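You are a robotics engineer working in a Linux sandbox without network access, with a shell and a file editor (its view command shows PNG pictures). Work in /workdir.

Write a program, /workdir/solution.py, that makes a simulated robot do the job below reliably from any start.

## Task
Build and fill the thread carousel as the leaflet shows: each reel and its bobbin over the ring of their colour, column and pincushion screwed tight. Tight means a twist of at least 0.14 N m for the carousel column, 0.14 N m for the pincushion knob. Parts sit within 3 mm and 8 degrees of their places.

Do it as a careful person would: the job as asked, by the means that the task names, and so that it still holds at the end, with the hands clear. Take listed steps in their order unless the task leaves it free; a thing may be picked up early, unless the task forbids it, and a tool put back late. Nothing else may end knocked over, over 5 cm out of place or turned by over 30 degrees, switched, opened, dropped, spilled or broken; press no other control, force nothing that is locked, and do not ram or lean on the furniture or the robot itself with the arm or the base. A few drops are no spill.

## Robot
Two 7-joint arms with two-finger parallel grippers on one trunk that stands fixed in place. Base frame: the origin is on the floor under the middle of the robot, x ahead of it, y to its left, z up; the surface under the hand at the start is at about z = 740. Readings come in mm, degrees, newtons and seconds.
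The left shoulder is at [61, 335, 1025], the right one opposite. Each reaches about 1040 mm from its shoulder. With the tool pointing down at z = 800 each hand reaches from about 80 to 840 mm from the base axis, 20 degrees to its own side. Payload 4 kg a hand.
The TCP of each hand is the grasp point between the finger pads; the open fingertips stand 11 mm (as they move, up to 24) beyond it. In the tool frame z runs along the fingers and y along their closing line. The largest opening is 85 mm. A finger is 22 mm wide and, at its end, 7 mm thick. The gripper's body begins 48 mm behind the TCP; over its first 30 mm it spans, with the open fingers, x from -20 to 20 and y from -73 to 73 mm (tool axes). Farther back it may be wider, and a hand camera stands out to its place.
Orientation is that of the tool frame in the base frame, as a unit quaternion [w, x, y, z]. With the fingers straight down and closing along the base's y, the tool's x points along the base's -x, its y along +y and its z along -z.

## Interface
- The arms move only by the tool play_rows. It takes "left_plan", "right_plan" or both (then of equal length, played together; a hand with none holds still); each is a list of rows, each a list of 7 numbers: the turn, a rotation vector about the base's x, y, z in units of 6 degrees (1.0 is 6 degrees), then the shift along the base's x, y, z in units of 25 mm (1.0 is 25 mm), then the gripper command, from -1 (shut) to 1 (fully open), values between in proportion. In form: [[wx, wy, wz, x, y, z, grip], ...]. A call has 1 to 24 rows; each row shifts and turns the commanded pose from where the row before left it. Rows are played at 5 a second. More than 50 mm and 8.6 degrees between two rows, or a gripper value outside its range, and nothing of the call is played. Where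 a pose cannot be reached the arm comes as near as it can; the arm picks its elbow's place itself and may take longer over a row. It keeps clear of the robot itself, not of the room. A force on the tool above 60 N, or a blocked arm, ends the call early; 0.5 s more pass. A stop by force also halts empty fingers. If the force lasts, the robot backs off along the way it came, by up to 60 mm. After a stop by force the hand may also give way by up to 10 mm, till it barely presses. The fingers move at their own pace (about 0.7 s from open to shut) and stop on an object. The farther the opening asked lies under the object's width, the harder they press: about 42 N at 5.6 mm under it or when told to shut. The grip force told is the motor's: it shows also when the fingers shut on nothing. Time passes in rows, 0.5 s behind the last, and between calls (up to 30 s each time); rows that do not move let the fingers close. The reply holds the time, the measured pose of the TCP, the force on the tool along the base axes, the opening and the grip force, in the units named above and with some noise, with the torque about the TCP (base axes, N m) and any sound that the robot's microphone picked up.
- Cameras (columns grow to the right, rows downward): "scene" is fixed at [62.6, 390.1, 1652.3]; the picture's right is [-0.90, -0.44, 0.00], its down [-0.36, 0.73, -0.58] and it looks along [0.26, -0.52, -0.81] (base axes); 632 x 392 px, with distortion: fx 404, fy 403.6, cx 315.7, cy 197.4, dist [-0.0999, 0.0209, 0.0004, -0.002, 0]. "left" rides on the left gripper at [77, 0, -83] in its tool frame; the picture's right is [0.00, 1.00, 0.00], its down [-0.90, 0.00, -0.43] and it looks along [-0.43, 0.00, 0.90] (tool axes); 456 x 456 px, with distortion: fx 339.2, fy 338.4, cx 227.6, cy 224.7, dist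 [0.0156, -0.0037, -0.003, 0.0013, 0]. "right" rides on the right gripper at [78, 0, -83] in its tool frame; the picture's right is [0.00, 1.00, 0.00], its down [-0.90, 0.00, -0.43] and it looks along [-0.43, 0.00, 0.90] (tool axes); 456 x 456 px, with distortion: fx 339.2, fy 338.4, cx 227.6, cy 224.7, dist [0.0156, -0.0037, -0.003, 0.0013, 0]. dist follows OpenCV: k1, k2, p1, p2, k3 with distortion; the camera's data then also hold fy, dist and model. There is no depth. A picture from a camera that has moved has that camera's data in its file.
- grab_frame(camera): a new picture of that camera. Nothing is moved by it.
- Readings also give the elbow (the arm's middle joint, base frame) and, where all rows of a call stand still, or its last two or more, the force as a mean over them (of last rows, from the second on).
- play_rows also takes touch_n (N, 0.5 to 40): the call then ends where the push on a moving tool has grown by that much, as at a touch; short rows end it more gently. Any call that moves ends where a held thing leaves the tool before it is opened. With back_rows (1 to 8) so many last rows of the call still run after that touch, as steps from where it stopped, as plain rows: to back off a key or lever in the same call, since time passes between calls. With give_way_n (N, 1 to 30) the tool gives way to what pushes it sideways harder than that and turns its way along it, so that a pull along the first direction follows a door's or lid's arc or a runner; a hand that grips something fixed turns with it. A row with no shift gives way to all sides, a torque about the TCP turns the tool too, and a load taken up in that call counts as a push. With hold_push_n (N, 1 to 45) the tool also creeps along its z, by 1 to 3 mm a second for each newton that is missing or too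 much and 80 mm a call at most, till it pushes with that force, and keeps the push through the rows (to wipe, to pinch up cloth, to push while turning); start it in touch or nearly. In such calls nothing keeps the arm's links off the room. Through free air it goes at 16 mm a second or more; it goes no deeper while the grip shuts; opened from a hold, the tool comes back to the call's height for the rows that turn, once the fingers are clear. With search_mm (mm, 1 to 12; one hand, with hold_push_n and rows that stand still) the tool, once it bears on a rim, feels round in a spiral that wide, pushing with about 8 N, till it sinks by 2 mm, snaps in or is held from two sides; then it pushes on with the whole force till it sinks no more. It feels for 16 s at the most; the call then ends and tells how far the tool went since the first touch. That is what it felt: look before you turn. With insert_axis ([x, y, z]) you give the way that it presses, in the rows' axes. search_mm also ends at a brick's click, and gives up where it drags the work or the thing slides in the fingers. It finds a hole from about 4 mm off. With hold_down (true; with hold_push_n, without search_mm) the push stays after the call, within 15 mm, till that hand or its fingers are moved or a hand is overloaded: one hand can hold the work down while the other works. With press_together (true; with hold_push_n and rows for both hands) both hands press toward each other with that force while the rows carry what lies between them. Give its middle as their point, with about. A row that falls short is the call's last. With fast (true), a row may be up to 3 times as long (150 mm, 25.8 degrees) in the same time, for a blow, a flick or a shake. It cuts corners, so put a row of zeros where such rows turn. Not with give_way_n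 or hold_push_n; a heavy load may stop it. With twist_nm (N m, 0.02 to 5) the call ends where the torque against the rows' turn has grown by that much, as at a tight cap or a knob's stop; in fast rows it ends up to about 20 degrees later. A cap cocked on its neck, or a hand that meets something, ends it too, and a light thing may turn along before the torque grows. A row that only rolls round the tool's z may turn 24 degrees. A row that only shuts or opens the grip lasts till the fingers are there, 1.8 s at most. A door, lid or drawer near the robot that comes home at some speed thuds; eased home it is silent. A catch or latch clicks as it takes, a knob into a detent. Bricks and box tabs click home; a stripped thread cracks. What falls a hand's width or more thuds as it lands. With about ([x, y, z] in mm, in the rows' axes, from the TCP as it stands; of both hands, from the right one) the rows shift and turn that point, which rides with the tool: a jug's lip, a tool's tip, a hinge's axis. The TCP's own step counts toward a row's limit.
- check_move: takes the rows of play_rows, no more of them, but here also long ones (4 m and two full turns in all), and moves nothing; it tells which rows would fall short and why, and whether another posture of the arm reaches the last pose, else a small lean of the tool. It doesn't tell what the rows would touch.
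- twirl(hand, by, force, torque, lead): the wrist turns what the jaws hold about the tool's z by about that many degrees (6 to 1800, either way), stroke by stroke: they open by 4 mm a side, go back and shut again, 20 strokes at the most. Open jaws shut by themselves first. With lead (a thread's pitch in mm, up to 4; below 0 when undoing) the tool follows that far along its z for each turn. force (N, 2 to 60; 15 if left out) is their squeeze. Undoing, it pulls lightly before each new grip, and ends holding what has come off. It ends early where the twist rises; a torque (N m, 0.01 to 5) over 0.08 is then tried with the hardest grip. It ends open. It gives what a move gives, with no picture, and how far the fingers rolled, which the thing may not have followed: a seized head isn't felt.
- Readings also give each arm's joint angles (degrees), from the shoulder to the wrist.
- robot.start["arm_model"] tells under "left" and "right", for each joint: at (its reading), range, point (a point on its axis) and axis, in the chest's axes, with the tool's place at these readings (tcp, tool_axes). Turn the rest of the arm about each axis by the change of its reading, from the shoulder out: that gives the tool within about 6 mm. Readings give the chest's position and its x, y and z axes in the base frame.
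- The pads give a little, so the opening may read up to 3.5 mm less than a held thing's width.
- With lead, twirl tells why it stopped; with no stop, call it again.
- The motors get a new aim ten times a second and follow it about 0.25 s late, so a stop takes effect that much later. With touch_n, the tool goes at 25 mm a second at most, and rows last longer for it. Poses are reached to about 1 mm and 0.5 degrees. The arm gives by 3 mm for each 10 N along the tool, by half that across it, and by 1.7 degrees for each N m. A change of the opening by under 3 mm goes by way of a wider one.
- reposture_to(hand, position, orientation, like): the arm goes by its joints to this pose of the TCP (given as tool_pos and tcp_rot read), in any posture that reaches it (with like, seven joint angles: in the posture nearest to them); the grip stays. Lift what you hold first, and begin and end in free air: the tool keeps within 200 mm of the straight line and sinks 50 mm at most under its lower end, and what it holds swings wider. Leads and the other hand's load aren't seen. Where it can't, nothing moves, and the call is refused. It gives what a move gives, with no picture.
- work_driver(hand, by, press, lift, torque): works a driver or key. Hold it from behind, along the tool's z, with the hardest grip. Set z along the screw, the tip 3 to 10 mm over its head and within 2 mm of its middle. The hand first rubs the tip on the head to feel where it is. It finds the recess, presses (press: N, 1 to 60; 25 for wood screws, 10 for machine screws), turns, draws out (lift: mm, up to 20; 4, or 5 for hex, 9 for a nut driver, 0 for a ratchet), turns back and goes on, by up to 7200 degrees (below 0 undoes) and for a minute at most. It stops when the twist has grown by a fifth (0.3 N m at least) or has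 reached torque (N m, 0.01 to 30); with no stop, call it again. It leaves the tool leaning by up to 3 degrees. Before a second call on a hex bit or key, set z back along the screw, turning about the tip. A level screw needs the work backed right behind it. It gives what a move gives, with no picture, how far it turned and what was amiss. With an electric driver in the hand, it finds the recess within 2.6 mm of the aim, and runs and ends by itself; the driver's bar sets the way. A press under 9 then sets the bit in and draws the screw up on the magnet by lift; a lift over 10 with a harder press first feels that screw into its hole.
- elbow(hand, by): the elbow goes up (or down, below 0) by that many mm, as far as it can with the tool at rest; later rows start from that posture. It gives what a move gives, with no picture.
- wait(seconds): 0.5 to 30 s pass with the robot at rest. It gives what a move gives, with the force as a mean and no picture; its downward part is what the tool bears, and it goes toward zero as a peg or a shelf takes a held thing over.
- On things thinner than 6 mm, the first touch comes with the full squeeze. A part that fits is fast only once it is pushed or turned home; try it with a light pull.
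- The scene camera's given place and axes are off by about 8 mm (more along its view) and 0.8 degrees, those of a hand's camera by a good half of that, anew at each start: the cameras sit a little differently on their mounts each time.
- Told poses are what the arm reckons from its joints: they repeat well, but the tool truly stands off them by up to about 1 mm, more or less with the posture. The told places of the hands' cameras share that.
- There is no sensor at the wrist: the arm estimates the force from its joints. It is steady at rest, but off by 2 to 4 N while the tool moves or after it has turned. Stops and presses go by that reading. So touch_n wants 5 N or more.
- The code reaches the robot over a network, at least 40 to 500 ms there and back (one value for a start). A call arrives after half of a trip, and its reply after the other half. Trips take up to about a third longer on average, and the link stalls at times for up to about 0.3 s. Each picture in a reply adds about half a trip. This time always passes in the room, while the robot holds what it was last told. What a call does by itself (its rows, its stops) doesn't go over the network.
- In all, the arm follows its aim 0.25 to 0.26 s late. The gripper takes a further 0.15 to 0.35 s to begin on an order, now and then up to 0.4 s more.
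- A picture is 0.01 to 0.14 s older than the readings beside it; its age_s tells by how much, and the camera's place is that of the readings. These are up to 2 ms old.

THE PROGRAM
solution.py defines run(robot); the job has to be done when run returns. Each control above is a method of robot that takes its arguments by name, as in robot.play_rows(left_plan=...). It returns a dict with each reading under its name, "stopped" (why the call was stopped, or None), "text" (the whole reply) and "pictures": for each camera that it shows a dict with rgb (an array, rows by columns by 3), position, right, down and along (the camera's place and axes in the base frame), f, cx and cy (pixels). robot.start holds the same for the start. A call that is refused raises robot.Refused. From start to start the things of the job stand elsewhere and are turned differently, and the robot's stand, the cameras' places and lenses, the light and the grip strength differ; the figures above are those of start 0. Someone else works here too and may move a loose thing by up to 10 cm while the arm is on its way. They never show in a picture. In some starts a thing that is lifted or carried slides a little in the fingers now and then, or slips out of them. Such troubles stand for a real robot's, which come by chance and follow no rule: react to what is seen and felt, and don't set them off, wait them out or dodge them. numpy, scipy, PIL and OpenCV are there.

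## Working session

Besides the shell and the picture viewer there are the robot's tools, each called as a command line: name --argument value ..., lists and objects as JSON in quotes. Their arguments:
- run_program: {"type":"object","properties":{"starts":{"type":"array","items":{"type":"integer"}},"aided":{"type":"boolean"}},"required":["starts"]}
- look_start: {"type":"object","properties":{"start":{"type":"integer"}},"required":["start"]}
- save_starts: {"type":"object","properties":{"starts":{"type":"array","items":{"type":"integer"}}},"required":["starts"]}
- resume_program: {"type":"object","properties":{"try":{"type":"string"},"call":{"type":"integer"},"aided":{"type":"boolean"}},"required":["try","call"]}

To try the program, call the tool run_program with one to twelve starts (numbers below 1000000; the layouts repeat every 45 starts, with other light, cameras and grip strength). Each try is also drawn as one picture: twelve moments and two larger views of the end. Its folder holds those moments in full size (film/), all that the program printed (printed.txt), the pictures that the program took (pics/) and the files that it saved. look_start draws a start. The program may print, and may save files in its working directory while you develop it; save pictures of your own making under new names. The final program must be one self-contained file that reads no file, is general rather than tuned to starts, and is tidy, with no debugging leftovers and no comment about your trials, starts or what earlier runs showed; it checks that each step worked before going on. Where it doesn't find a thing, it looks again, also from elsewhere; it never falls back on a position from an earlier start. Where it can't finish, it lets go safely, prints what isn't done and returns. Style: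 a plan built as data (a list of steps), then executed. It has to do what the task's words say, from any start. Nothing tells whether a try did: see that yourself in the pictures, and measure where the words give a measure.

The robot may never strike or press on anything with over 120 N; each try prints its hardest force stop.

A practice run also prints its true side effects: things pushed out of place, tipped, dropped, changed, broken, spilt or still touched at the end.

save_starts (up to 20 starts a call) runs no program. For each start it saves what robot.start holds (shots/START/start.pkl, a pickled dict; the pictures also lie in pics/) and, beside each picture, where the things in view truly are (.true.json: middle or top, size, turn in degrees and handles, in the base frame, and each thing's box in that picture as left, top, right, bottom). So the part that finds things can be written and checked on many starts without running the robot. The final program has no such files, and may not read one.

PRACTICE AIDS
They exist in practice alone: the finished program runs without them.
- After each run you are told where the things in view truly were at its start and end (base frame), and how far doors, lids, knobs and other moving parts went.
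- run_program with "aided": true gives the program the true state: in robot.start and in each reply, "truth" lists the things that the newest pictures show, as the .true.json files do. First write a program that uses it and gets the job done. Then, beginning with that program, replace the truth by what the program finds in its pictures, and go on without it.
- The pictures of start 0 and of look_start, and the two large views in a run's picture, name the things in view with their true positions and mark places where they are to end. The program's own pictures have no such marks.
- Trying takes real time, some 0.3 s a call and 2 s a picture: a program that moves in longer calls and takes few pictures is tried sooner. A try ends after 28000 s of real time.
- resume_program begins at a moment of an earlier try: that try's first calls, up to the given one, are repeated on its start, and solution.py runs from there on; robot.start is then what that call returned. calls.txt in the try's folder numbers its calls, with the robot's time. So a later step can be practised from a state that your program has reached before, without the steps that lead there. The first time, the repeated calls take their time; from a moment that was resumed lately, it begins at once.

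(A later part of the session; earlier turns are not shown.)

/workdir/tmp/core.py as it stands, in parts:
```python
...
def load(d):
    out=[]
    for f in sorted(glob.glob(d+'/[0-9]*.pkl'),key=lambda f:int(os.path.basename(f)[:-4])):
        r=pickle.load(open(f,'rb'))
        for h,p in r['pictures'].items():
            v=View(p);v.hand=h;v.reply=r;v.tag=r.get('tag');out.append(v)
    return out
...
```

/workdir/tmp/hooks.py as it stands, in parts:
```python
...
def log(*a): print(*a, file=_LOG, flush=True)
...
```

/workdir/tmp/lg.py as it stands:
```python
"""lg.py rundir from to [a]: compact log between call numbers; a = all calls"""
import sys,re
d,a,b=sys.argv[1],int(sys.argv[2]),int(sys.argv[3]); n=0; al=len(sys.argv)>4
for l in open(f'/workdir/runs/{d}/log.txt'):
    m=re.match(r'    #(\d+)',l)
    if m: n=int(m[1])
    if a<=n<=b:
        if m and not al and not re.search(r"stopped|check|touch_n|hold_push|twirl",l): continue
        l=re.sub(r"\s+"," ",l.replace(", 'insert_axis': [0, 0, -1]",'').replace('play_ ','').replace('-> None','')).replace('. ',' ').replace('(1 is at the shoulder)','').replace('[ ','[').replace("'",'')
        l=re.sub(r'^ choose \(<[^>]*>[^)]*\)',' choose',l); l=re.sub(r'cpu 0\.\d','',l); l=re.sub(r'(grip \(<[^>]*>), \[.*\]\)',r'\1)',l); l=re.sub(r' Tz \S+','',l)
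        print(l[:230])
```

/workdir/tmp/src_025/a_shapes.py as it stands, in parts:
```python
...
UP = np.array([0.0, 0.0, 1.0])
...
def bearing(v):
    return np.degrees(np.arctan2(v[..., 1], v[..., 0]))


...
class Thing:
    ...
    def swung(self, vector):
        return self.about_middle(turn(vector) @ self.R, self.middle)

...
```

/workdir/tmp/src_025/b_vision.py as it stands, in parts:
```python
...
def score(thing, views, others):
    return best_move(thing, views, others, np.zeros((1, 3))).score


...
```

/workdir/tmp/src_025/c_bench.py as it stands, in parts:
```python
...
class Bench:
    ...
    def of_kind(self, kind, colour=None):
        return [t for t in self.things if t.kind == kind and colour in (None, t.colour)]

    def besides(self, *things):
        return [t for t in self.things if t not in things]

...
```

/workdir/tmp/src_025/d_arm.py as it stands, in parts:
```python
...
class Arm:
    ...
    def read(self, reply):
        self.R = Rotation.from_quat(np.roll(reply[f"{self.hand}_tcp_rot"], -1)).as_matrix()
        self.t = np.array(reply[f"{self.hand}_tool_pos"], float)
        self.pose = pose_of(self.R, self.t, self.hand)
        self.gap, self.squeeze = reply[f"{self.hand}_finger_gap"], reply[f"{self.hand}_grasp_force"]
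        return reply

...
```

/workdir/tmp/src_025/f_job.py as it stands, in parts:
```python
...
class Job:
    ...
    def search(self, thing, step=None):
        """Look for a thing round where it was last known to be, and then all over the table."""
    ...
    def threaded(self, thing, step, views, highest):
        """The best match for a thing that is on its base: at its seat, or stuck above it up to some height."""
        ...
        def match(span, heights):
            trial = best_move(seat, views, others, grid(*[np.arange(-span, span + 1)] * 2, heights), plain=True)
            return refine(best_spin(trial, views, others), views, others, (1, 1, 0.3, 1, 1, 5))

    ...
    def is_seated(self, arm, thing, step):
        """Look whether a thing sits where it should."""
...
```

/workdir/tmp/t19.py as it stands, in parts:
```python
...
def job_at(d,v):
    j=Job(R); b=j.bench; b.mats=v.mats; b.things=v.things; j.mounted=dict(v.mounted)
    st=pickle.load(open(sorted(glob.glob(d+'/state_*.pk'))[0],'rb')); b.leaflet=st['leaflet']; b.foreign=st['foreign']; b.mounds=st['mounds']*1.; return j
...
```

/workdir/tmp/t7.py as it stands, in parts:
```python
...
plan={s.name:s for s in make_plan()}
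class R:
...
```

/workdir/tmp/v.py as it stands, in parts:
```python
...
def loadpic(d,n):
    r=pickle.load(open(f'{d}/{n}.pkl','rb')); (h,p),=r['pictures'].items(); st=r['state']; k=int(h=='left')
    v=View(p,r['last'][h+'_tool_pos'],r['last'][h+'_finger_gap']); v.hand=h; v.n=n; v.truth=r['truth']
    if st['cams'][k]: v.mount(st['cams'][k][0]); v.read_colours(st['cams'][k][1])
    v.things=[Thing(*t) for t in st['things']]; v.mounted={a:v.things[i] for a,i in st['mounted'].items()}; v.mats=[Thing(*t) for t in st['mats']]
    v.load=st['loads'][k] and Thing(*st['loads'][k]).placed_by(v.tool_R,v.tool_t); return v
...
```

```bash
cd /workdir; python3 tmp/lg.py 025_start229 233 260 a | head -60; echo ......; python3 tmp/lg.py 025_start229 446 495; python3 - <<'E'
import pickle,glob,re
fs=sorted(int(re.findall(r'(\d+)\.pkl',f)[0]) for f in glob.glob('/workdir/runs/025_start229/*.pkl'))
last=None
for n in fs:
    r=pickle.load(open(f'/workdir/runs/025_start229/{n}.pkl','rb'))
    p=[(x['name'][:14],[round(v) for v in x['centre']],round(x['tilt'])) for x in r['truth'] if ('peg' in x['name'] or 'pin' in x['name'][:8] ) and 'centre' in x and 'rack' not in x['name']]
    if n>230 and n<520 and p!=last: print(n,p)
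    last=p
E
```

```text
 #235 618s r n12 [613.5, -195.2, 880.5] F [-0.8, -0.1, -0.6] g 14.0 0.0 
 #236 620s r n1 [613.1, -194.9, 880.2] F [-0.4, 0.3, -0.5] g 85.3 0.1 
 update (<peg [606.9 -195.6 748.5] tilt 0.2 s 0.58>, blue peg, (v237), 18) ERR [-0.2 0.2 -0.5] tilt 0/6  
 choose -> ([right cost 0.7 pick [606.8 -195.8 829.8 0.1 -0.1 -15 ] 0.1 place [488.7 81.1 849.4 0 -0 45 ] 0.4], True)  
 #239 623s r n2 [607.1, -195.6, 878.7] F [-2.1, 0.3, -1.8] g 85.3 0.0 
 update (<peg [622.6 -197 800.7] tilt 128.1 s 0.66>, blue peg, (v237, v240), 5) ERR [-17.1 3.9 -16.2] tilt 128/6 cpu 2.3 
 choose -> ([right cost 4.7 pick [618.2 -196.4 806.6 3.2 21.6 -8.5] 0.6 place [481.7 83 852.3 -7.8 -29 -15 ] 1.2], True)  
 #242 628s r n5 [618.0, -197.1, 847.1] F [-0.4, 0.8, -0.5] g 85.3 0.0 
 update (<peg [618.1 -196.1 788.7] tilt 128.3 s 0.81>, blue peg, (v237, v240, v243), 5) cpu 6.7 
 choose -> ([right cost 6.6 pick [622.5 -196.8 801.6 3.4 21.4 -9 ] 0.6 place [481.7 83 863.6 -7.8 -29 -15 ] 1.3], True) cpu 2.4 
 #244 640s r n1 [617.9, -196.5, 846.6] F [-0.5, 1.8, -1.7] g 14.3 0.0 
 #245 642s r n4 [622.7, -196.8, 820.3] F [-0.4, 0.1, -0.5] g 14.3 0.0 
 #246 644s r {touch_n: 7} n4 [622.2, -196.8, 802.1] F [0.7, 1.2, -0.8] g 14.3 0.1 
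 #247 645s r n1 [622.1, -196.6, 802.0] F [1.0, 1.1, -0.7] g 5.7 32.4 
 grip (<peg [618.1 -196.1 788.7] tilt 128.3 s 0.81>) <peg [-40.9 0 86.6] tilt 150.0 s 0.81>  
 #248 647s r {touch_n: 14} n5 [622.4, -196.9, 821.9] F [-0.2, -0.7, 0.4] g 5.7 32.5 
 #249 check [right hand would fall short: row 5 (row 5: joint 6 at its end ; short by 9.0 mm and 0.0 degrees; another posture of the arm reaches the last pose)] 
 #251 653s r n23 [482.2, 76.0, 967.6] F [-2.0, 0.9, 0.1] g 5.7 32.1 
 #254 658s r n11 [482.5, 82.3, 965.8] F [-2.2, 0.4, 0.0] g 5.7 32.5 
 follow_carousel ((v252, v255), blue peg) -> True <large tier [492.7 20 764.8] tilt 0.1 s 0.88>[-0.1 0.1] spin 3.2 cpu 1.4 
 #256 662s r n8 [481.9, 84.2, 885.8] F [-2.9, 2.3, -1.0] g 5.7 32.2 
 #257 664s r {touch_n: 6} n7 [481.5, 83.7, 860.9] F [1.1, -1.5, 0.9] g 5.7 32.6 
 insert (right, blue peg, [0 0 0.]) -> True off [-0.2 0.4 -2.6]  
 #258 666s r n1 [481.6, 83.5, 860.8] F [1.5, -1.3, 1.0] g 14.0 0.0 
 #259 668s r n4 [480.9, 83.3, 893.0] F [0.0, -1.9, 1.9] g 14.0 0.1 
 follow_carousel ((v260), blue peg) -> True <large tier [492.6 20.1 764.8] tilt 0.1 s 0.88>[-0.1 0.1] spin 3.3  
 is_seated (right, <peg [489 82 768.1] tilt 4.6 s 0.63>, blue peg) -> True cpu 1.6 
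== red peg after call 260 at 668s 
 choose -> ([right cost 0.8 pick [608.8 -253.4 830.2 -1.1 0.1 -15 ] 0.2 place [430.7 16.5 849.4 0 -0 -0 ] 0.3], True)  
......
 update (<blue reel [634.4 107 740 ] tilt 0.0 s 1.02>, blue reel, (v450), 18) ERR [0.4 -0 -0 ] tilt 0/0  
 choose -> ([left cost 0.8 pick [634.4 107 789.3 -0 0 15 ] 0.1 place [490.5 82.4 828 0 -0 -45 ] 0.4], True)  
 update (<blue reel [634.4 107 740 ] tilt 0.0 s 1.10>, blue reel, (v450, v453), 5) ERR [0.4 0 0 ] tilt 0/0  
 choose -> ([left cost 0.7 pick [634.4 107 789.3 -0 0 15 ] 0.1 place [490.5 82.4 828 0 -0 -45 ] 0.4], True)  
 #456 1074s l {touch_n: 7} n8 [634.6, 107.0, 789.6] F [-0.2, 1.3, 1.5] g 38.3 0.0 [hardest press of base, trunk or arm so far: 60 N, stops so far: 1] 
 grip (<blue reel [634.4 107 740 ] tilt 0.0 s 1.10>) <blue reel [-0.3 0 50.2] tilt 179.9 s 1.10>  
 #458 1077s l {touch_n: 14} n5 [634.3, 107.1, 810.2] F [0.3, 0.3, -1.2] g 30.0 34.8 [hardest press of base, trunk or arm so far: 60 N, stops so far: 1] 
 DROP blue reel [489.9 82.4 938.9] 
 recover (<blue reel [490.2 82.4 911.7] tilt 0.4 s 1.10>)  
 search (<blue reel [497 83.1 778.8] tilt 0.0 s 1.03>, blue reel) cpu 9.1 
 choose -> ([left cost 1.1 pick [497 83.1 828.1 0 0 45 ] 0.4 place [490.5 82.4 828 0 -0 -45 ] 0.4], True)  
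 update (<blue reel [497 83.3 778.8] tilt 0.0 s 0.93>, blue reel, (v476), 18) ERR [1 0.3 -0.2] tilt 0/0  
 choose -> ([left cost 0.4 pick [497 83.3 828.1 0 0 -60 ] 0.1 place [490.5 82.4 828 0 -0 -60 ] 0.1], True)  
 update (<blue reel [497.1 83.8 778.8] tilt 0.0 s 0.95>, blue reel, (v476, v479), 5) ERR [1.1 0.7 -0.2] tilt 0/0 cpu 1.1 
 choose -> ([left cost 0.3 pick [497.1 83.7 828.1 0 0 -60 ] 0.0 place [490.5 82.4 828 0 -0 -60 ] 0.0], True)  
 #482 1130s l {touch_n: 7} n8 [496.5, 83.8, 827.5] F [-0.3, -0.1, -1.8] g 38.1 0.1 [hardest press of base, trunk or arm so far: 60 N, stops so far: 1] 
 grip (<blue reel [497.1 83.8 778.8] tilt 0.0 s 0.95>) <blue reel [0.5 -0 49.2] tilt 179.7 s 0.95>  
 #484 1133s l {touch_n: 14} n5 [497.5, 84.1, 848.8] F [1.9, -0.6, -0.2] g 30.0 35.0 [hardest press of base, trunk or arm so far: 60 N, stops so far: 1] 
 check_load ((v487, v490)) <blue reel [0.5 -0 49.2] tilt 179.7 s 0.95>[-0.3 0 -57.3] ERR [0.6 0.5 0.6] tilt 0/1  
 follow_carousel ((v487, v490), blue reel) -> True <peg [489.8 81.6 768.1] tilt 4.6 s 0.63>[3.5 -3 ] spin 3.8 cpu 1.8 
 #492 1150s l {touch_n: 6} n20 [490.8, 81.5, 827.0] F [-0.5, 2.1, 4.0] g 30.0 34.3 [hardest press of base, trunk or arm so far: 60 N, stops so far: 1] 
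 insert (left, blue reel, [0 0 0.]) -> True off [0.6 0.5 -0.9]  
 follow_carousel ((v495), blue reel) -> True <peg [490.5 82.4 768.1] tilt 4.6 s 0.63>[3.5 -3 ] spin 3.5 cpu 1.0 
 is_seated (left, <blue reel [491.2 81.6 778.7] tilt 0.2 s 0.99>, blue reel) -> True ERR [1.3 1.5 -0.3] tilt 0/0 cpu 1.1 
== red reel after call 495 at 1154s 
 choose -> ([right cost 0.6 pick [568.5 -126.9 797.9 -0 -0 0 ] 0.0 place [433.1 16 828 0 -0 45 ] 0.3], True)  
233 [('wooden reel pe', [555, 24, 810], 0), ('wooden reel pe', [607, -196, 791], 6), ('wooden reel pe', [609, -253, 791], 0), ('wooden reel pe', [609, -314, 791], 0)]
252 [('wooden reel pe', [555, 24, 810], 0), ('wooden reel pe', [482, 75, 949], 55), ('wooden reel pe', [609, -255, 791], 0), ('wooden reel pe', [608, -315, 791], 0)]
255 [('wooden reel pe', [555, 24, 810], 0), ('wooden reel pe', [482, 83, 948], 55), ('wooden reel pe', [609, -255, 791], 0), ('wooden reel pe', [608, -315, 791], 0)]
260 [('wooden reel pe', [555, 24, 810], 0), ('wooden reel pe', [478, 130, 743], 90), ('wooden reel pe', [609, -255, 791], 0), ('wooden reel pe', [608, -315, 791], 0)]
284 [('wooden reel pe', [555, 24, 810], 0), ('wooden reel pe', [478, 130, 743], 90), ('wooden reel pe', [544, -181, 752], 90), ('wooden reel pe', [608, -315, 791], 0)]
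321 [('wooden reel pe', [555, 24, 810], 0), ('wooden reel pe', [478, 130, 743], 90), ('wooden reel pe', [543, -181, 752], 90), ('wooden reel pe', [608, -315, 791], 0)]
338 [('wooden reel pe', [555, 24, 810], 0), ('wooden reel pe', [478, 130, 743], 90), ('wooden reel pe', [432, 16, 836], 180), ('wooden reel pe', [608, -315, 791], 0)]
343 [('wooden reel pe', [556, 25, 810], 0), ('wooden reel pe', [478, 130, 743], 90), ('wooden reel pe', [432, 17, 810], 180), ('wooden reel pe', [608, -315, 791], 0)]
359 [('wooden reel pe', [556, 25, 810], 0), ('wooden reel pe', [478, 130, 743], 90), ('wooden reel pe', [432, 17, 810], 180), ('wooden reel pe', [497, -41, 843], 0)]
362 [('wooden reel pe', [556, 25, 810], 0), ('wooden reel pe', [478, 130, 743], 90), ('wooden reel pe', [432, 17, 810], 180), ('wooden reel pe', [498, -42, 844], 0)]
367 [('wooden reel pe', [555, 27, 810], 3), ('wooden reel pe', [478, 130, 743], 90), ('wooden reel pe', [432, 17, 810], 180), ('wooden reel pe', [498, -41, 810], 0)]
396 [('wooden reel pe', [555, 25, 810], 0), ('wooden reel pe', [478, 130, 743], 90), ('wooden reel pe', [431, 17, 810], 180), ('wooden reel pe', [497, -41, 810], 0)]
470 [('wooden reel pe', [555, 24, 810], 1), ('wooden reel pe', [478, 130, 743], 90), ('wooden reel pe', [431, 16, 810], 180), ('wooden reel pe', [497, -42, 810], 0)]
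495 [('wooden reel pe', [555, 23, 810], 1), ('wooden reel pe', [478, 130, 743], 90), ('wooden reel pe', [431, 16, 810], 180), ('wooden reel pe', [497, -42, 810], 0)]
```

```bash
cd /workdir; cat tmp/dev.py; cat tmp/t19.py tmp/t21.py tmp/ed.py; python3 - <<'E'
import glob,re,collections,numpy as np
S=collections.defaultdict(list)
for f in sorted(glob.glob('/workdir/runs/02[345]_start*/log.txt')):
    for l in open(f):
        m=re.match(r'  is_seated \((\w+), <([a-z ]+) \[.*?s ([\d.-]+)>, (.*?)\) -> (\w+)(.*)',l)
        if m: S[m[2].split()[-1] if 'tier' not in m[2] else m[2]].append((float(m[3]),m[5],'ERR' in m[6],f.split('/')[-2],m[4]))
for k,v in S.items():
    s=np.array([x[0] for x in v if x[2]]); print(k,len(v),np.percentile(s,[0,2,10,50,90]).round(2) if len(s) else None,[x for x in v if not x[2] or x[1]!='True'][:12])
E
```

```text
import sys,glob,os,pickle,time
exec(''.join(open(f).read() for f in sorted(glob.glob('/workdir/src/[a-%s]_*.py'%os.environ.get('UPTO','z')))))
np.set_printoptions(suppress=True,linewidth=190,precision=1)
def loadrun(d):
    V=[];T={}
    for f in sorted(glob.glob(d+'/[0-9]*.pkl'),key=lambda f:int(os.path.basename(f)[:-4])):
        r=pickle.load(open(f,'rb'))
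        for h,p in r['pictures'].items():
            v=View(p,r['last'][h+'_tool_pos'],r['last'][h+'_finger_gap']);v.hand=h;v.tag=r.get('tag');v.raw=p['rgb'];V.append(v)
        tr=r.get('truth',[]); tr=tr['things'] if isinstance(tr,dict) else tr
        for t in tr: T[t['name'],tuple(np.round(np.array(t['centre'])/8))]=t
    cal={}
    for h in ('right','left'):
        W=[v for v in V if v.hand==h]; cal[h]=e,w=calibrate([v for v in W if v.boxes[0,0,1]>40][:10])
        for v in W: v.mount(e); v.read_colours(w)
    return V,list(T.values()),cal
def crop(view,things,others=(),size=200,c=None,half=None):
    t=things[0]; c=view.project(t.middle if c is None else c); h=half or (t.size+6)*view.scale(t.middle); k=size/2/h
    im=cv2.warpAffine(view.rgb[:,:,::-1].astype(np.uint8),np.array([[k,0,(h-c[0])*k],[0,k,(h-c[1])*k]]),(size,size),flags=cv2.INTER_CUBIC)
    for t,col in zip(things,[(255,0,255),(0,255,0),(255,255,0)]*9):
        for u in outline(t,view,[o for o in others if o is not t]).pixels: cv2.circle(im,tuple(np.round((u-c+h)*k).astype(int)),0 if size<250 else 1,col,-1)
    t=things[0]; cv2.putText(im,f'{t} {t.score:.2f} t{t.tilt:.0f}',(2,11),0,.38,(0,255,255)); return im
def sheet(ims,cols,f='/workdir/tmp/a.png'):
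    ims=list(ims)
    while len(ims)%cols: ims.append(np.zeros_like(ims[0]))
    cv2.imwrite(f,np.vstack([np.hstack(ims[i:i+cols]) for i in range(0,len(ims),cols)]))
NAMES={'foot':'foot','washer':'washer','large tier':'large','small tier':'small','peg':'peg','reel':'cotton','bobbin':'bobbin','thimble':'thimble'}
def truth_err(t,T):
    c=[x for x in T if NAMES.get(t.kind,'?') in x['name']]
    if not c: return None
    x=min(c,key=lambda x:norm(x['centre']-t.middle)); return t.middle-x['centre'],min(x['tilt'],180-x['tilt']) if t.shape.reversible else x['tilt']
import sys
exec(open('/workdir/tmp/t7.py').read().split("if __name__=='__main__'")[0])
def job_at(d,v):
    j=Job(R); b=j.bench; b.mats=v.mats; b.things=v.things; j.mounted=dict(v.mounted)
    st=pickle.load(open(sorted(glob.glob(d+'/state_*.pk'))[0],'rb')); b.leaflet=st['leaflet']; b.foreign=st['foreign']; b.mounds=st['mounds']*1.; return j
if sys.argv[0].endswith('t19.py'):
  for d in args[1:]:
    out=[]
    for l in open(d+'/log.txt'):
        m=re.match(r'  follow_carousel \(\(([^)]*)\), ([a-z ]+)\) -> (\w+) .* spin (\S+)',l)
        if m and re.search(args[0],m[2]):
            vs=[loadpic(d,int(x.strip()[1:])) for x in m[1].split(',')]; j=job_at(d,vs[-1]); t0=time.time()
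            up=j.mounted.get('small tier'); s0=bearing(up.R[:,0]) if up else 0; l0=bearing(j.disc.R[:,0])
            r=j.follow_carousel(vs,plan[m[2]])
            out.append('%d:%s%.1f/%.1f/%.1f(%.1fs)'%(vs[-1].n,'' if r else 'LOST',bearing(j.disc.R[:,0])-l0,float(m[4])-l0,wrap(bearing(up.R[:,0])-s0) if up else 0,time.time()-t0))
    print(d[-3:],' '.join(out),flush=True)
exec(open('/workdir/tmp/t19.py').read().split("if sys.argv[0].endswith('t19")[0])
def chain(j,t,st):
    t0=time.time(); print(t,t.middle.round(),t.tilt.round(),end=': ')
    try:
        for _ in range(4):
            tr,direct=j.choose(t,st); g=tr.place.thing; t.take_pose(g if g.tilt>40 or direct else resting(t,np.eye(3),g.middle,j.bench.floors(g.middle,1,t)[0])); print('%s%.0f[%.0f,%.0f]>%.0f'%(tr.arm.hand[0],tr.cost,norm(tr.pick.pose[3:5]),norm(tr.place.pose[3:5]),g.tilt),end=' ')
            if direct: break
    except Mishap as e: print(e,end=' ')
    print('%.1fs'%(time.time()-t0),flush=True)
if sys.argv[0].endswith('t21.py'):
    d='runs/023_start196'; j=job_of(state_for(d,'washer')); chain(j,j.part('washer'),plan['washer'])
    for d,ns,name in (('runs/023_start192',(151,154),'column'),('runs/023_start200',(237,240),'red peg'),('runs/023_start215',(512,515),'first thimble')):
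        vs=[loadpic(d,n) for n in ns]; j=job_at(d,vs[-1]); st=plan[name]
        t=min([x for x in j.bench.of_kind(st.kind) if x not in j.mounted.values()],key=lambda t:norm(vs[0].project(t.middle)-228))
        j.update(t,st,vs,14); print(t.score); chain(j,t,st)
def sub(p,a,b,n=1):
    s=open(p).read(); assert s.count(a)>=1,(p,a); open(p,'w').write(s.replace(a,b) if n==0 else s.replace(a,b,n))
def between(p,a,b,new):
    s=open(p).read(); i=s.index(a); j=s.index(b,i) if b else len(s); open(p,'w').write(s[:i]+new+s[j:])
A,B,C,D,E,F=('/workdir/src/'+x for x in ('a_shapes.py','b_vision.py','c_bench.py','d_arm.py','e_planner.py','f_job.py'))
H='/workdir/tmp/hooks.py'
washer 23 [1.04 1.04 1.04 1.09 1.13] []
large tier 25 [0.88 0.88 0.89 1.01 1.06] []
column 24 [0.65 0.65 0.65 0.65 0.65] [(0.7, 'True', False, '023_start183', 'column'), (0.7, 'True', False, '023_start186', 'column'), (0.71, 'True', False, '023_start189', 'column'), (0.7, 'True', False, '023_start194', 'column'), (0.68, 'True', False, '023_start200', 'column'), (0.75, 'True', False, '023_start208', 'column'), (0.7, 'True', False, '023_start211', 'column'), (0.67, 'True', False, '023_start215', 'column'), (0.7, 'True', False, '023_start217', 'column'), (0.72, 'True', False, '024_start241', 'column'), (0.76, 'True', False, '024_start245', 'column'), (0.77, 'True', False, '025_start229', 'column')]
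peg 84 [0.55 0.63 0.69 0.8  0.88] [(0.63, 'True', False, '025_start229', 'blue peg')]
reel 77 [0.63 0.67 0.78 0.87 0.98] []
bobbin 85 [0.41 0.54 0.73 0.9  0.98] [(0.87, 'False', True, '023_start181', 'green bobbin'), (0.53, 'False', True, '023_start181', 'blue bobbin'), (0.55, 'False', True, '023_start186', 'yellow bobbin'), (0.88, 'False', True, '023_start194', 'yellow bobbin'), (0.88, 'False', True, '025_start229', 'yellow bobbin'), (0.88, 'False', True, '025_start235', 'yellow bobbin'), (0.02, 'False', False, '025_start240', 'blue bobbin'), (-0.01, 'False', False, '025_start240', 'blue bobbin'), (0.45, 'False', False, '025_start240', 'blue bobbin'), (0.07, 'False', False, '025_start240', 'blue bobbin'), (0.56, 'False', False, '025_start240', 'blue bobbin'), (0.34, 'False', False, '025_start240', 'blue bobbin')]
small tier 18 [0.56 0.61 0.7  0.8  0.85] []
knob 17 None [(0.89, 'True', False, '023_start181', 'knob'), (0.98, 'True', False, '023_start183', 'knob'), (0.87, 'True', False, '023_start186', 'knob'), (0.76, 'True', False, '023_start189', 'knob'), (0.86, 'True', False, '023_start194', 'knob'), (0.91, 'True', False, '023_start208', 'knob'), (0.91, 'True', False, '023_start211', 'knob'), (0.88, 'True', False, '023_start215', 'knob'), (0.89, 'True', False, '023_start217', 'knob'), (0.93, 'True', False, '025_start229', 'knob'), (0.94, 'True', False, '025_start233', 'knob'), (0.92, 'True', False, '025_start235', 'knob')]
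thimble 57 [0.84 0.84 0.84 0.85 0.94] [(0.75, 'True', False, '023_start181', 'first thimble'), (0.94, 'True', False, '023_start181', 'second thimble'), (0.96, 'False', False, '023_start181', 'third thimble'), (0.94, 'False', False, '023_start181', 'third thimble'), (0.91, 'False', False, '023_start181', 'third thimble'), (0.93, 'True', False, '023_start181', 'third thimble'), (1.06, 'True', False, '023_start183', 'first thimble'), (0.73, 'True', False, '023_start183', 'second thimble'), (1.01, 'True', False, '023_start183', 'third thimble'), (0.96, 'True', False, '023_start186', 'second thimble'), (0.85, 'True', False, '023_start186', 'third thimble'), (0.78, 'True', False, '023_start189', 'second thimble')]
```

```bash
cd /workdir; cat tmp/t7.py | head -30; python3 tmp/v.py runs/025_start229 237 240 243 260b 367b 470b
```

```text
"""offline: plans for dropped things"""
import sys; args=sys.argv[1:]
exec(open('/workdir/tmp/v.py').read().split("if __name__")[0])
import re,time
plan={s.name:s for s in make_plan()}
class R:
    Refused=KeyError
    start={f'{h}_{k}':v for h,y in (('left',502),('right',-502)) for k,v in dict(tcp_rot=[0,1,0,0],tool_pos=[330,y,1040],finger_gap=85,grasp_force=0).items()}
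def job_of(f):
    d=pickle.load(open(f,'rb')); j=Job(R); b=j.bench
    b.mats=[Thing(*t) for t in d['mats']]; b.things=[Thing(*t) for t in d['things']]; b.leaflet=d['leaflet']; b.foreign=d['foreign']; b.mounds=d['mounds']*1.0
    j.mounted={k:b.things[i] for k,i in d['mounted'].items()}; return j
def show(tr,direct): return '%s %s c%.0f pick %s place %s'%(tr.arm.hand[0],'direct' if direct else 'staged',tr.cost,tr.pick.pose.round().astype(int),tr.place.pose.round().astype(int)[2:])
def state_for(d,name):
    return f"{d}/state_{re.search('== '+name+r' after call (\d+)',open(d+'/log.txt').read())[1]}.pk"
if __name__=='__main__' and sys.argv[0].endswith('t7.py'):
    rng=np.random.default_rng(int(args[4]) if args[4:] else 0)
    for d in args[2].split(','):
      for k in range(int(args[3])):
        j=job_of(state_for(d,args[0])); st=plan[args[0]]; t=j.part(st.kind,st.colour)
        for _ in range(999):
            spot=(t.t+j.disc.t)/2+np.r_[rng.uniform(-120,120,2),0]; spot[2]=750; fl=j.bench.floors(spot,t.size,t)
            ps=list(rest_poses(t,spot,fl[:1],[int(args[1])])); p=ps[rng.integers(len(ps))]
            pts=p.shape.bodies[0].skin[0]@p.R.T+p.t
            if len(fl)==1 and fl[0]<750 and min(o.distance(pts).min() for o in j.bench.besides(t))>2 and j.bench.vacant(spot+30*UP): break
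        t.take_pose(p); t0=time.time()
        try:
            print(t.middle.round(),round(bearing(t.axis)),end=': ')
            for _ in range(4):
                tr,direct=j.choose(t,st); t.take_pose(tr.place.thing); print('%s%.0f[%.0f,%.0f]>%.0f'%(tr.arm.hand[0],tr.cost,norm(tr.pick.pose[3:5]),norm(tr.place.pose[3:5]),t.tilt),end=' ')
```

View /workdir/tmp/a.png

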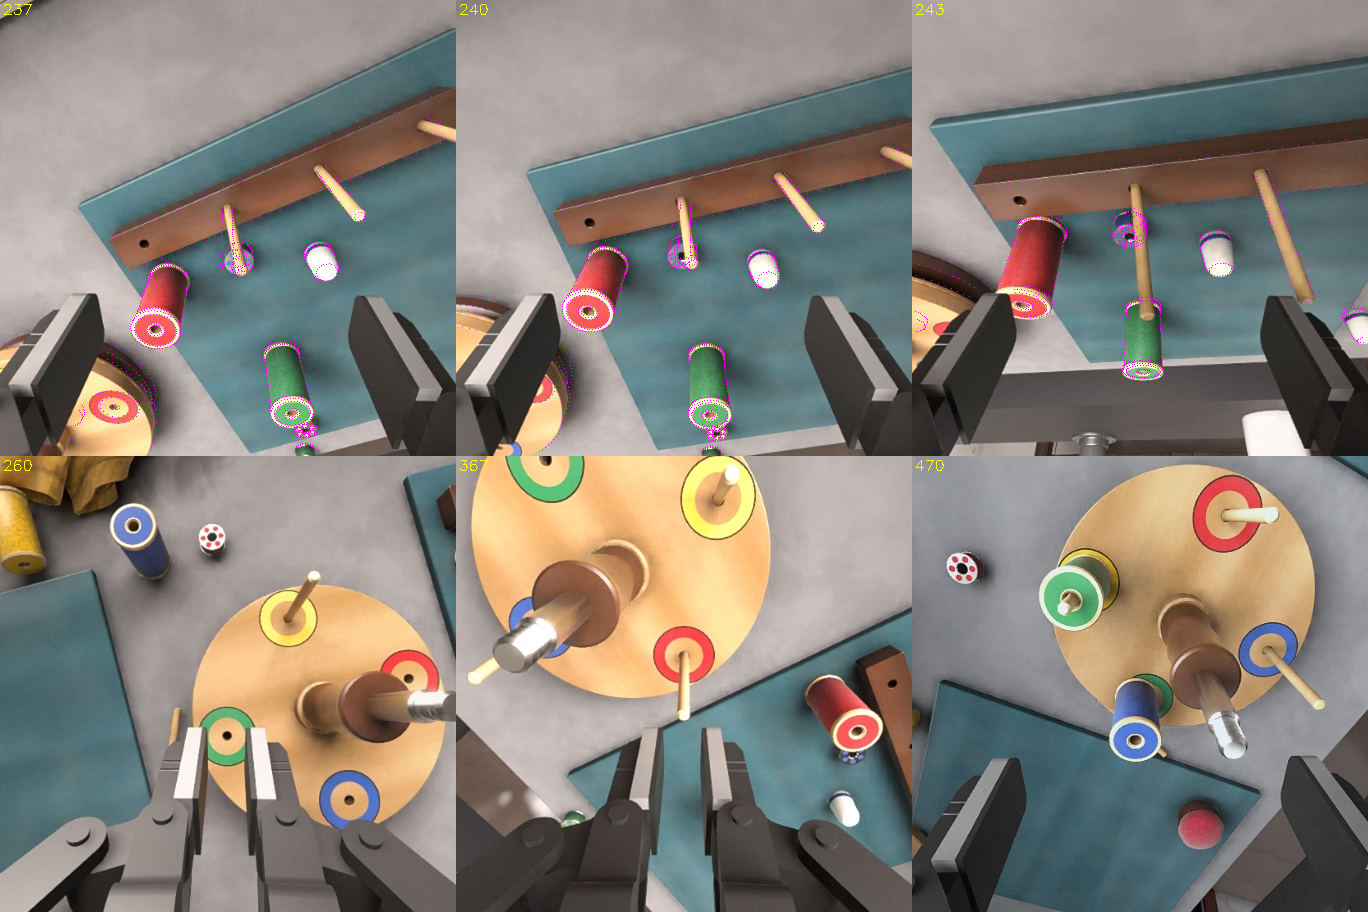

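```bash
cd /workdir; python3 tmp/lg.py 025_start229 99 233 | grep -v "^ #" | cut -c1-210; python3 - <<'E'
import pickle,glob,re
fs=sorted(int(re.findall(r'(\d+)\.pkl',f)[0]) for f in glob.glob('/workdir/runs/025_start229/*.pkl'))
import numpy as np
for n in fs:
    if n>260: break
    r=pickle.load(open(f'/workdir/runs/025_start229/{n}.pkl','rb'))
    p=[x for x in r['truth'] if 'large' in x['name']]
    s=[t for t in r['state']['things'] if t[0]=='large tier']
    if p and s: print(n,p[0]['centre'],p[0].get('yaw',p[0].get('turn')), round(np.degrees(np.arctan2(s[0][2][1,0],s[0][2][0,0]))))
print(p)
E
```

```text
 follow_carousel ((v104, v107), large tier) -> True <foot [493.6 20.1 740 ] tilt 0.0 s 1.07>[-0 0.] spin 9.4  
 update (<large tier [422.1 326.6 748.4] tilt 0.0 s 1.10>, large tier, (v110), 18) ERR [1.1 0.6 -0.8] tilt 0/0 cpu 2.1 
 choose -> ([left cost 0.4 pick [422.1 326.6 788.7 0 0 -60 ] 0.2 place [493.6 20.1 804.9 0 -0 -60 ] 0.1], True)  
 update (<large tier [422.2 326.5 748.4] tilt 0.0 s 1.17>, large tier, (v110, v113), 5) ERR [1.2 0.5 -0.8] tilt 0/0 cpu 3.8 
 choose -> ([left cost 0.3 pick [422.2 326.5 788.7 0 0 -60 ] 0.1 place [493.6 20.1 804.9 0 -0 -60 ] 0.0], True)  
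 grip (<large tier [422.2 326.5 748.4] tilt 0.0 s 1.17>) <large tier [-0.1 0 40.5] tilt 180.0 s 1.17>  
 check_load ((v121)) <large tier [-0.1 0 40.5] tilt 180.0 s 1.17>[-0 -0 -57.3] ERR [0.8 0.1 -1.1] tilt 0/0  
 insert (left, large tier, [0 0 0.]) -> True off [0.9 0.8 -0.1]  
 follow_carousel ((v126), large tier) -> False <foot [493.6 20.1 740 ] tilt 0.0 s 1.07>[-0 0.] spin 9.4  
 is_seated (left, <large tier [494.4 21 764.8] tilt 0.1 s 0.88>, large tier) -> True ERR [1.3 0 -0.4] tilt 0/0 cpu 1.7 
== column after call 126 at 268s 
 choose -> ([left cost 0.3 pick [585.6 255 835.1 -0 0 -60 ] 0.1 place [493.6 20.1 882.7 0 -0 -60 ] 0.0], True)  
 update (<column [584.6 254.3 748.4] tilt 0.0 s 0.83>, column, (v130), 18) cpu 1.6 
 choose -> ([left cost 0.3 pick [584.6 254.3 835.1 -0 -0 15 ] 0.1 place [493.6 20.1 882.7 0 -0 0 ] 0.1], True)  
 update (<column [584.7 254.4 748.4] tilt 0.0 s 0.87>, column, (v130, v133), 5) cpu 2.6 
 choose -> ([left cost 0.3 pick [584.6 254.4 835.1 -0 -0 15 ] 0.0 place [493.6 20.1 882.7 0 -0 15 ] 0.1], True)  
 grip (<column [584.7 254.4 748.4] tilt 0.0 s 0.87>) <column [0.4 0 87.3] tilt 179.9 s 0.87>  
 check_load ((v141, v144)) <column [0.4 0 87.3] tilt 179.9 s 0.87>[-0.1 -0 -57.3]  
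 follow_carousel ((v141, v144), column) -> True <foot [493.9 20 740 ] tilt 0.0 s 1.07>[-0 0.] spin -0.1 cpu 1.2 
 insert (left, column, [0 0 0.]) -> True off [-1.2 1 4.2]  
 catch_thread (left) -> True  
 screw (left, column) -> True  
 follow_carousel ((v157), column) -> True <foot [494.2 19.7 740 ] tilt 0.0 s 1.07>[-0 0.] spin -0.2  
 is_seated (left, <column [494.2 20 796 ] tilt 0.6 s 0.77>, column) -> True  
== green peg after call 157 at 483s 
 choose -> ([right cost 0.3 pick [608.9 -132.8 830 -0 -0.6 0 ] 0.0 place [556.9 20.4 849.6 0 -0 -0 ] 0.1], True)  
 update (<peg [606.8 -138 748.6] tilt 0.1 s 1.07>, green peg, (v163), 18) ERR [-1.3 -3.1 -0.4] tilt 0/4  
 choose -> ([right cost 0.5 pick [606.7 -138.2 829.9 0.1 -0 60 ] 0.1 place [556.9 20.4 849.6 0 -0 45 ] 0.2], True)  
 update (<peg [606.8 -137.8 748.6] tilt 0.1 s 1.13>, green peg, (v163, v166), 5) ERR [-1.2 -2.9 -0.4] tilt 0/4  
 choose -> ([right cost 0.4 pick [606.7 -138 829.9 0.1 -0.1 60 ] 0.1 place [556.9 20.4 849.6 0 -0 45 ] 0.1], True)  
 grip (<peg [606.8 -137.8 748.6] tilt 0.1 s 1.13>) <peg [0.6 0 81.8] tilt 179.9 s 1.13>  
 follow_carousel ((v174, v177), green peg) -> True <large tier [493.2 20.2 764.8] tilt 0.1 s 0.88>[-0.1 0.1] spin 0.1 cpu 1.2 
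 insert (right, green peg, [0 0 0.]) -> False off [-0.4 0.7 8.2]  
 follow_carousel ((v184, v187), green peg) -> True <large tier [492.4 19.9 764.8] tilt 0.1 s 0.88>[-0.1 0.1] spin 0.4 cpu 1.3 
 insert (right, green peg, [0 0 0.]) -> False off [0.4 2.2 8.3]  
 follow_carousel ((v194, v197), green peg) -> True <large tier [492.4 20.3 764.8] tilt 0.1 s 0.88>[-0.1 0.1] spin 1.1 cpu 1.4 
 insert (right, green peg, [1.3 0 0 ]) -> False off [1.7 1.2 8.2]  
 follow_carousel ((v204, v207), green peg) -> True <large tier [492.4 20.4 764.8] tilt 0.1 s 0.88>[-0.1 0.1] spin 1.2 cpu 1.3 
 insert (right, green peg, [0.7 1.1 0 ]) -> False off [0.7 1.8 8.2]  
 check_load ((v214, v217)) <peg [0.6 0 81.8] tilt 179.9 s 1.13>[0.1 -0 -57.3] ERR [-2.9 -2.4 -1.1] tilt 0/1  
 follow_carousel ((v214, v217), green peg) -> True <large tier [492.1 20.1 764.8] tilt 0.1 s 0.88>[-0.1 0.1] spin 1.6 cpu 1.3 
 insert (right, green peg, [-0.6 1.1 0 ]) -> False off [0.7 1.6 8.4]  
 follow_carousel ((v224, v227), green peg) -> True <large tier [492.5 20.2 764.8] tilt 0.1 s 0.88>[-0.1 0.1] spin 1.7 cpu 1.2 
 insert (right, green peg, [-1.3 0 0 ]) -> True off [-0.1 1.2 -2.6]  
 follow_carousel ((v233), green peg) -> True <large tier [492.2 19.2 764.8] tilt 0.1 s 0.88>[-0.1 0.1] spin 3.2  
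 is_seated (right, <peg [554.1 22.7 768.3] tilt 0.5 s 0.87>, green peg) -> True ERR [-0.7 -0.9 0.3] tilt 1/0 cpu 1.5 
== blue peg after call 233 at 613s 
 choose -> ([right cost 0.3 pick [608.6 -193.1 829.8 -0.3 0.1 45 ] 0.0 place [488.7 81.1 849.4 0 -0 45 ] 0.0], True)  
39 [421.0, 326.0, 764.0] 90.0 90
42 [421.0, 326.0, 764.0] 90.0 90
47 [421.0, 326.0, 764.0] 90.0 90
50 [421.0, 326.0, 764.0] 90.0 90
53 [421.0, 326.0, 764.0] 90.0 90
56 [421.0, 326.0, 764.0] 90.0 90
73 [421.0, 326.0, 764.0] 90.0 90
76 [421.0, 326.0, 764.0] 90.0 90
79 [421.0, 326.0, 764.0] 90.0 90
83 [421.0, 326.0, 764.0] 90.0 90
91 [421.0, 326.0, 764.0] 90.0 90
94 [421.0, 326.0, 764.0] 90.0 90
99 [421.0, 326.0, 764.0] 90.0 90
104 [421.0, 326.0, 764.0] 90.0 90
107 [421.0, 326.0, 764.0] 90.0 90
110 [421.0, 326.0, 764.0] 90.0 90
113 [421.0, 326.0, 764.0] 90.0 90
126 [493.0, 21.0, 780.0] 90.0 90
130 [493.0, 21.0, 780.0] 90.0 0
133 [493.0, 21.0, 780.0] 90.0 0
141 [493.0, 21.0, 780.0] 90.0 0
144 [493.0, 21.0, 780.0] 90.0 0
157 [494.0, 21.0, 780.0] 90.0 0
163 [494.0, 21.0, 780.0] 90.0 0
166 [494.0, 21.0, 780.0] 90.0 0
174 [494.0, 21.0, 780.0] 90.0 0
177 [494.0, 21.0, 780.0] 90.0 0
184 [493.0, 21.0, 780.0] 90.0 0
187 [493.0, 21.0, 780.0] 90.0 0
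194 [493.0, 21.0, 780.0] 91.0 0
197 [493.0, 21.0, 780.0] 91.0 0
204 [493.0, 21.0, 780.0] 91.0 1
207 [493.0, 21.0, 780.0] 91.0 1
214 [493.0, 21.0, 780.0] 92.0 1
217 [493.0, 21.0, 780.0] 92.0 1
224 [493.0, 21.0, 780.0] 92.0 2
227 [493.0, 21.0, 780.0] 92.0 2
233 [493.0, 20.0, 780.0] 93.0 2
237 [493.0, 20.0, 780.0] 93.0 3
240 [493.0, 20.0, 780.0] 93.0 3
243 [493.0, 20.0, 780.0] 93.0 3
252 [493.0, 20.0, 780.0] 93.0 3
255 [493.0, 20.0, 780.0] 93.0 3
260 [493.0, 20.0, 780.0] 93.0 3
[{'name': 'large carousel tier', 'centre': [493.0, 20.0, 780.0], 'size': [164.0, 164.0, 30.0], 'yaw': 93.0, 'tilt': 0, 'foot_top_z': [765.0, 795.0]}]
```

```bash
cd /workdir; python3 tmp/v.py runs/025_start229 126b 130 174; python3 - <<'E'
import pickle,glob,re
import numpy as np
for d in sorted(glob.glob('/workdir/runs/02[0-5]_start*')):
    fs=sorted(int(re.findall(r'(\d+)\.pkl',f)[0]) for f in glob.glob(d+'/[0-9]*.pkl'))
    out=[]
    for n in fs[::4]:
        r=pickle.load(open(f'{d}/{n}.pkl','rb'))
        if 'state' not in r: continue
        p=[x for x in r['truth'] if 'large' in x['name']]
        s=[t for t in r['state']['things'] if t[0]=='large tier']
        if p and s and 'column' in r['state']['mounted']: out.append(((np.degrees(np.arctan2(s[0][2][1,0],s[0][2][0,0]))-p[0]['yaw']+90)%180-90))
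    if out: print(d[-12:],np.percentile(np.abs(out),[50,100]).round(1),end='; ')
E
```

```text
s/021_start2 [0.3 8.7]; s/021_start3 [89.7 90. ]; s/021_start9 [0.5 0.7]; 023_start181 [0.3 2.5]; 023_start183 [0.4 1.3]; 023_start186 [0.3 0.8]; 023_start189 [0.2 1. ]; 023_start194 [89.6 90. ]; 023_start200 [0.4 0.7]; 023_start208 [89.8 90. ]; 023_start211 [0.2 2. ]; 023_start215 [0.4 1.4]; 023_start217 [0.2 1.1]; 024_start241 [0.1 0.2]; 024_start245 [0.4 0.5]; 025_start229 [89.8 90. ]; 025_start233 [0.1 1.7]; 025_start235 [0.2 0.8]; 025_start236 [89.6 89.9]; 025_start240 [ 0.3 15.8]; 025_start242 [0.2 1.2]; 025_start243 [0.3 0.9]; 025_start247 [0.1 1.2]; 025_start248 [89.6 90. ]; 025_start250 [0.3 1.1]; 025_start252 [0.2 1. ]; 025_start255 [0.3 1.7]; 
```

View /workdir/tmp/a.png

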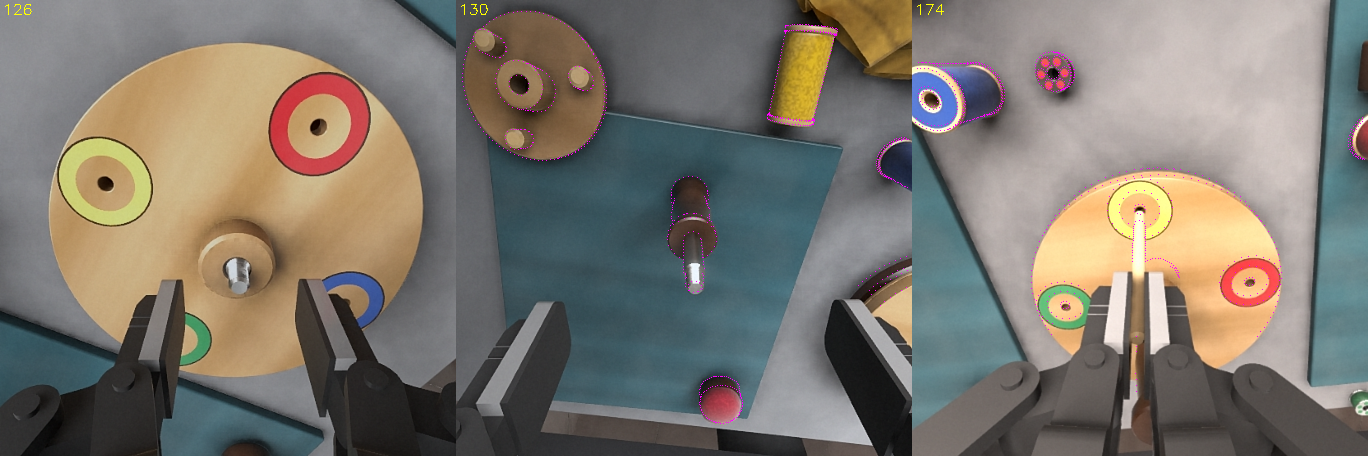

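```bash
cd /workdir; cat > tmp/t22.py <<'E'
exec(open('/workdir/tmp/t19.py').read().split("if sys.argv[0].endswith('t19")[0])
for d in sorted(glob.glob('/workdir/runs/02[1-5]_start*')):
    m=re.search(r'follow_carousel \(\(v(\d+)\), large tier\).*\n  is_seated.*-> True',open(d+'/log.txt').read())
    if not m: continue
    v=loadpic(d,int(m[1])); j=job_at(d,v); t=j.bench.of_kind('large tier')[0]; st=plan['large tier']
    f=j.threaded(t,st,[v],0); o=j.bench.besides(t)
    nxt=min((int(os.path.basename(x)[:-4]) for x in glob.glob(d+'/[0-9]*.pkl') if int(os.path.basename(x)[:-4])>v.n),default=v.n)
    print(d[-7:],'carried %.0f then %.0f now %.0f'%(bearing(t.R[:,0]),bearing(loadpic(d,nxt).mounted.get('large tier',t).R[:,0]),bearing(f.R[:,0])),[round(score(f.swung(a*UP),[v],o),2) for a in (0,90,180,270)])
E
python3 tmp/t22.py
```

```text
_start2 carried -86 then -89 now -89 [np.float64(0.93), np.float64(0.77), np.float64(0.77), np.float64(0.77)]
_start3 carried -168 then -78 now -78 [np.float64(0.87), np.float64(0.86), np.float64(0.86), np.float64(1.01)]
_start9 carried 63 then 63 now 63 [np.float64(1.03), np.float64(0.88), np.float64(0.89), np.float64(0.88)]
tart181 carried -8 then -8 now -8 [np.float64(1.06), np.float64(0.89), np.float64(0.9), np.float64(0.9)]
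tart183 carried -168 then -168 now -168 [np.float64(1.03), np.float64(0.88), np.float64(0.88), np.float64(0.87)]
tart186 carried 37 then 39 now 39 [np.float64(1.03), np.float64(0.86), np.float64(0.85), np.float64(0.84)]
tart189 carried 62 then 62 now 62 [np.float64(0.99), np.float64(0.83), np.float64(0.82), np.float64(0.83)]
tart192 carried 25 then 20 now 20 [np.float64(0.96), np.float64(0.79), np.float64(0.79), np.float64(0.79)]
tart194 carried 160 then 69 now 69 [np.float64(0.92), np.float64(1.06), np.float64(0.91), np.float64(0.91)]
tart200 carried -97 then -98 now -98 [np.float64(1.04), np.float64(0.87), np.float64(0.86), np.float64(0.87)]
tart208 carried 93 then -177 now -177 [np.float64(0.91), np.float64(0.9), np.float64(0.9), np.float64(1.06)]
tart211 carried 33 then 33 now 33 [np.float64(1.06), np.float64(0.9), np.float64(0.88), np.float64(0.89)]
tart215 carried 79 then 79 now 79 [np.float64(1.0), np.float64(0.87), np.float64(0.86), np.float64(0.87)]
tart217 carried 92 then 92 now 92 [np.float64(1.05), np.float64(0.89), np.float64(0.89), np.float64(0.9)]
tart241 carried 140 then 140 now 140 [np.float64(1.05), np.float64(0.88), np.float64(0.88), np.float64(0.88)]
tart245 carried -95 then -95 now -95 [np.float64(1.0), np.float64(0.85), np.float64(0.84), np.float64(0.85)]
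tart229 carried 90 then -0 now -0 [np.float64(0.88), np.float64(1.0), np.float64(0.88), np.float64(0.88)]
tart233 carried 135 then 135 now 135 [np.float64(1.08), np.float64(0.92), np.float64(0.92), np.float64(0.92)]
tart235 carried -44 then -48 now -48 [np.float64(1.06), np.float64(0.88), np.float64(0.89), np.float64(0.89)]
tart236 carried 133 then -137 now -137 [np.float64(0.88), np.float64(0.87), np.float64(0.87), np.float64(1.01)]
tart240 carried 70 then 70 now 70 [np.float64(1.05), np.float64(0.91), np.float64(0.9), np.float64(0.9)]
tart242 carried -100 then -100 now -100 [np.float64(1.08), np.float64(0.9), np.float64(0.88), np.float64(0.9)]
tart243 carried 69 then 69 now 69 [np.float64(0.89), np.float64(0.73), np.float64(0.71), np.float64(0.73)]
tart247 carried -23 then -22 now -22 [np.float64(0.99), np.float64(0.83), np.float64(0.83), np.float64(0.83)]
tart248 carried -175 then -85 now -85 [np.float64(0.89), np.float64(0.89), np.float64(0.88), np.float64(1.03)]
tart250 carried 76 then 77 now 77 [np.float64(1.04), np.float64(0.89), np.float64(0.89), np.float64(0.89)]
tart252 carried 136 then 136 now 136 [np.float64(1.01), np.float64(0.88), np.float64(0.88), np.float64(0.88)]
tart255 carried 67 then 67 now 67 [np.float64(0.91), np.float64(0.78), np.float64(0.77), np.float64(0.77)]
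```

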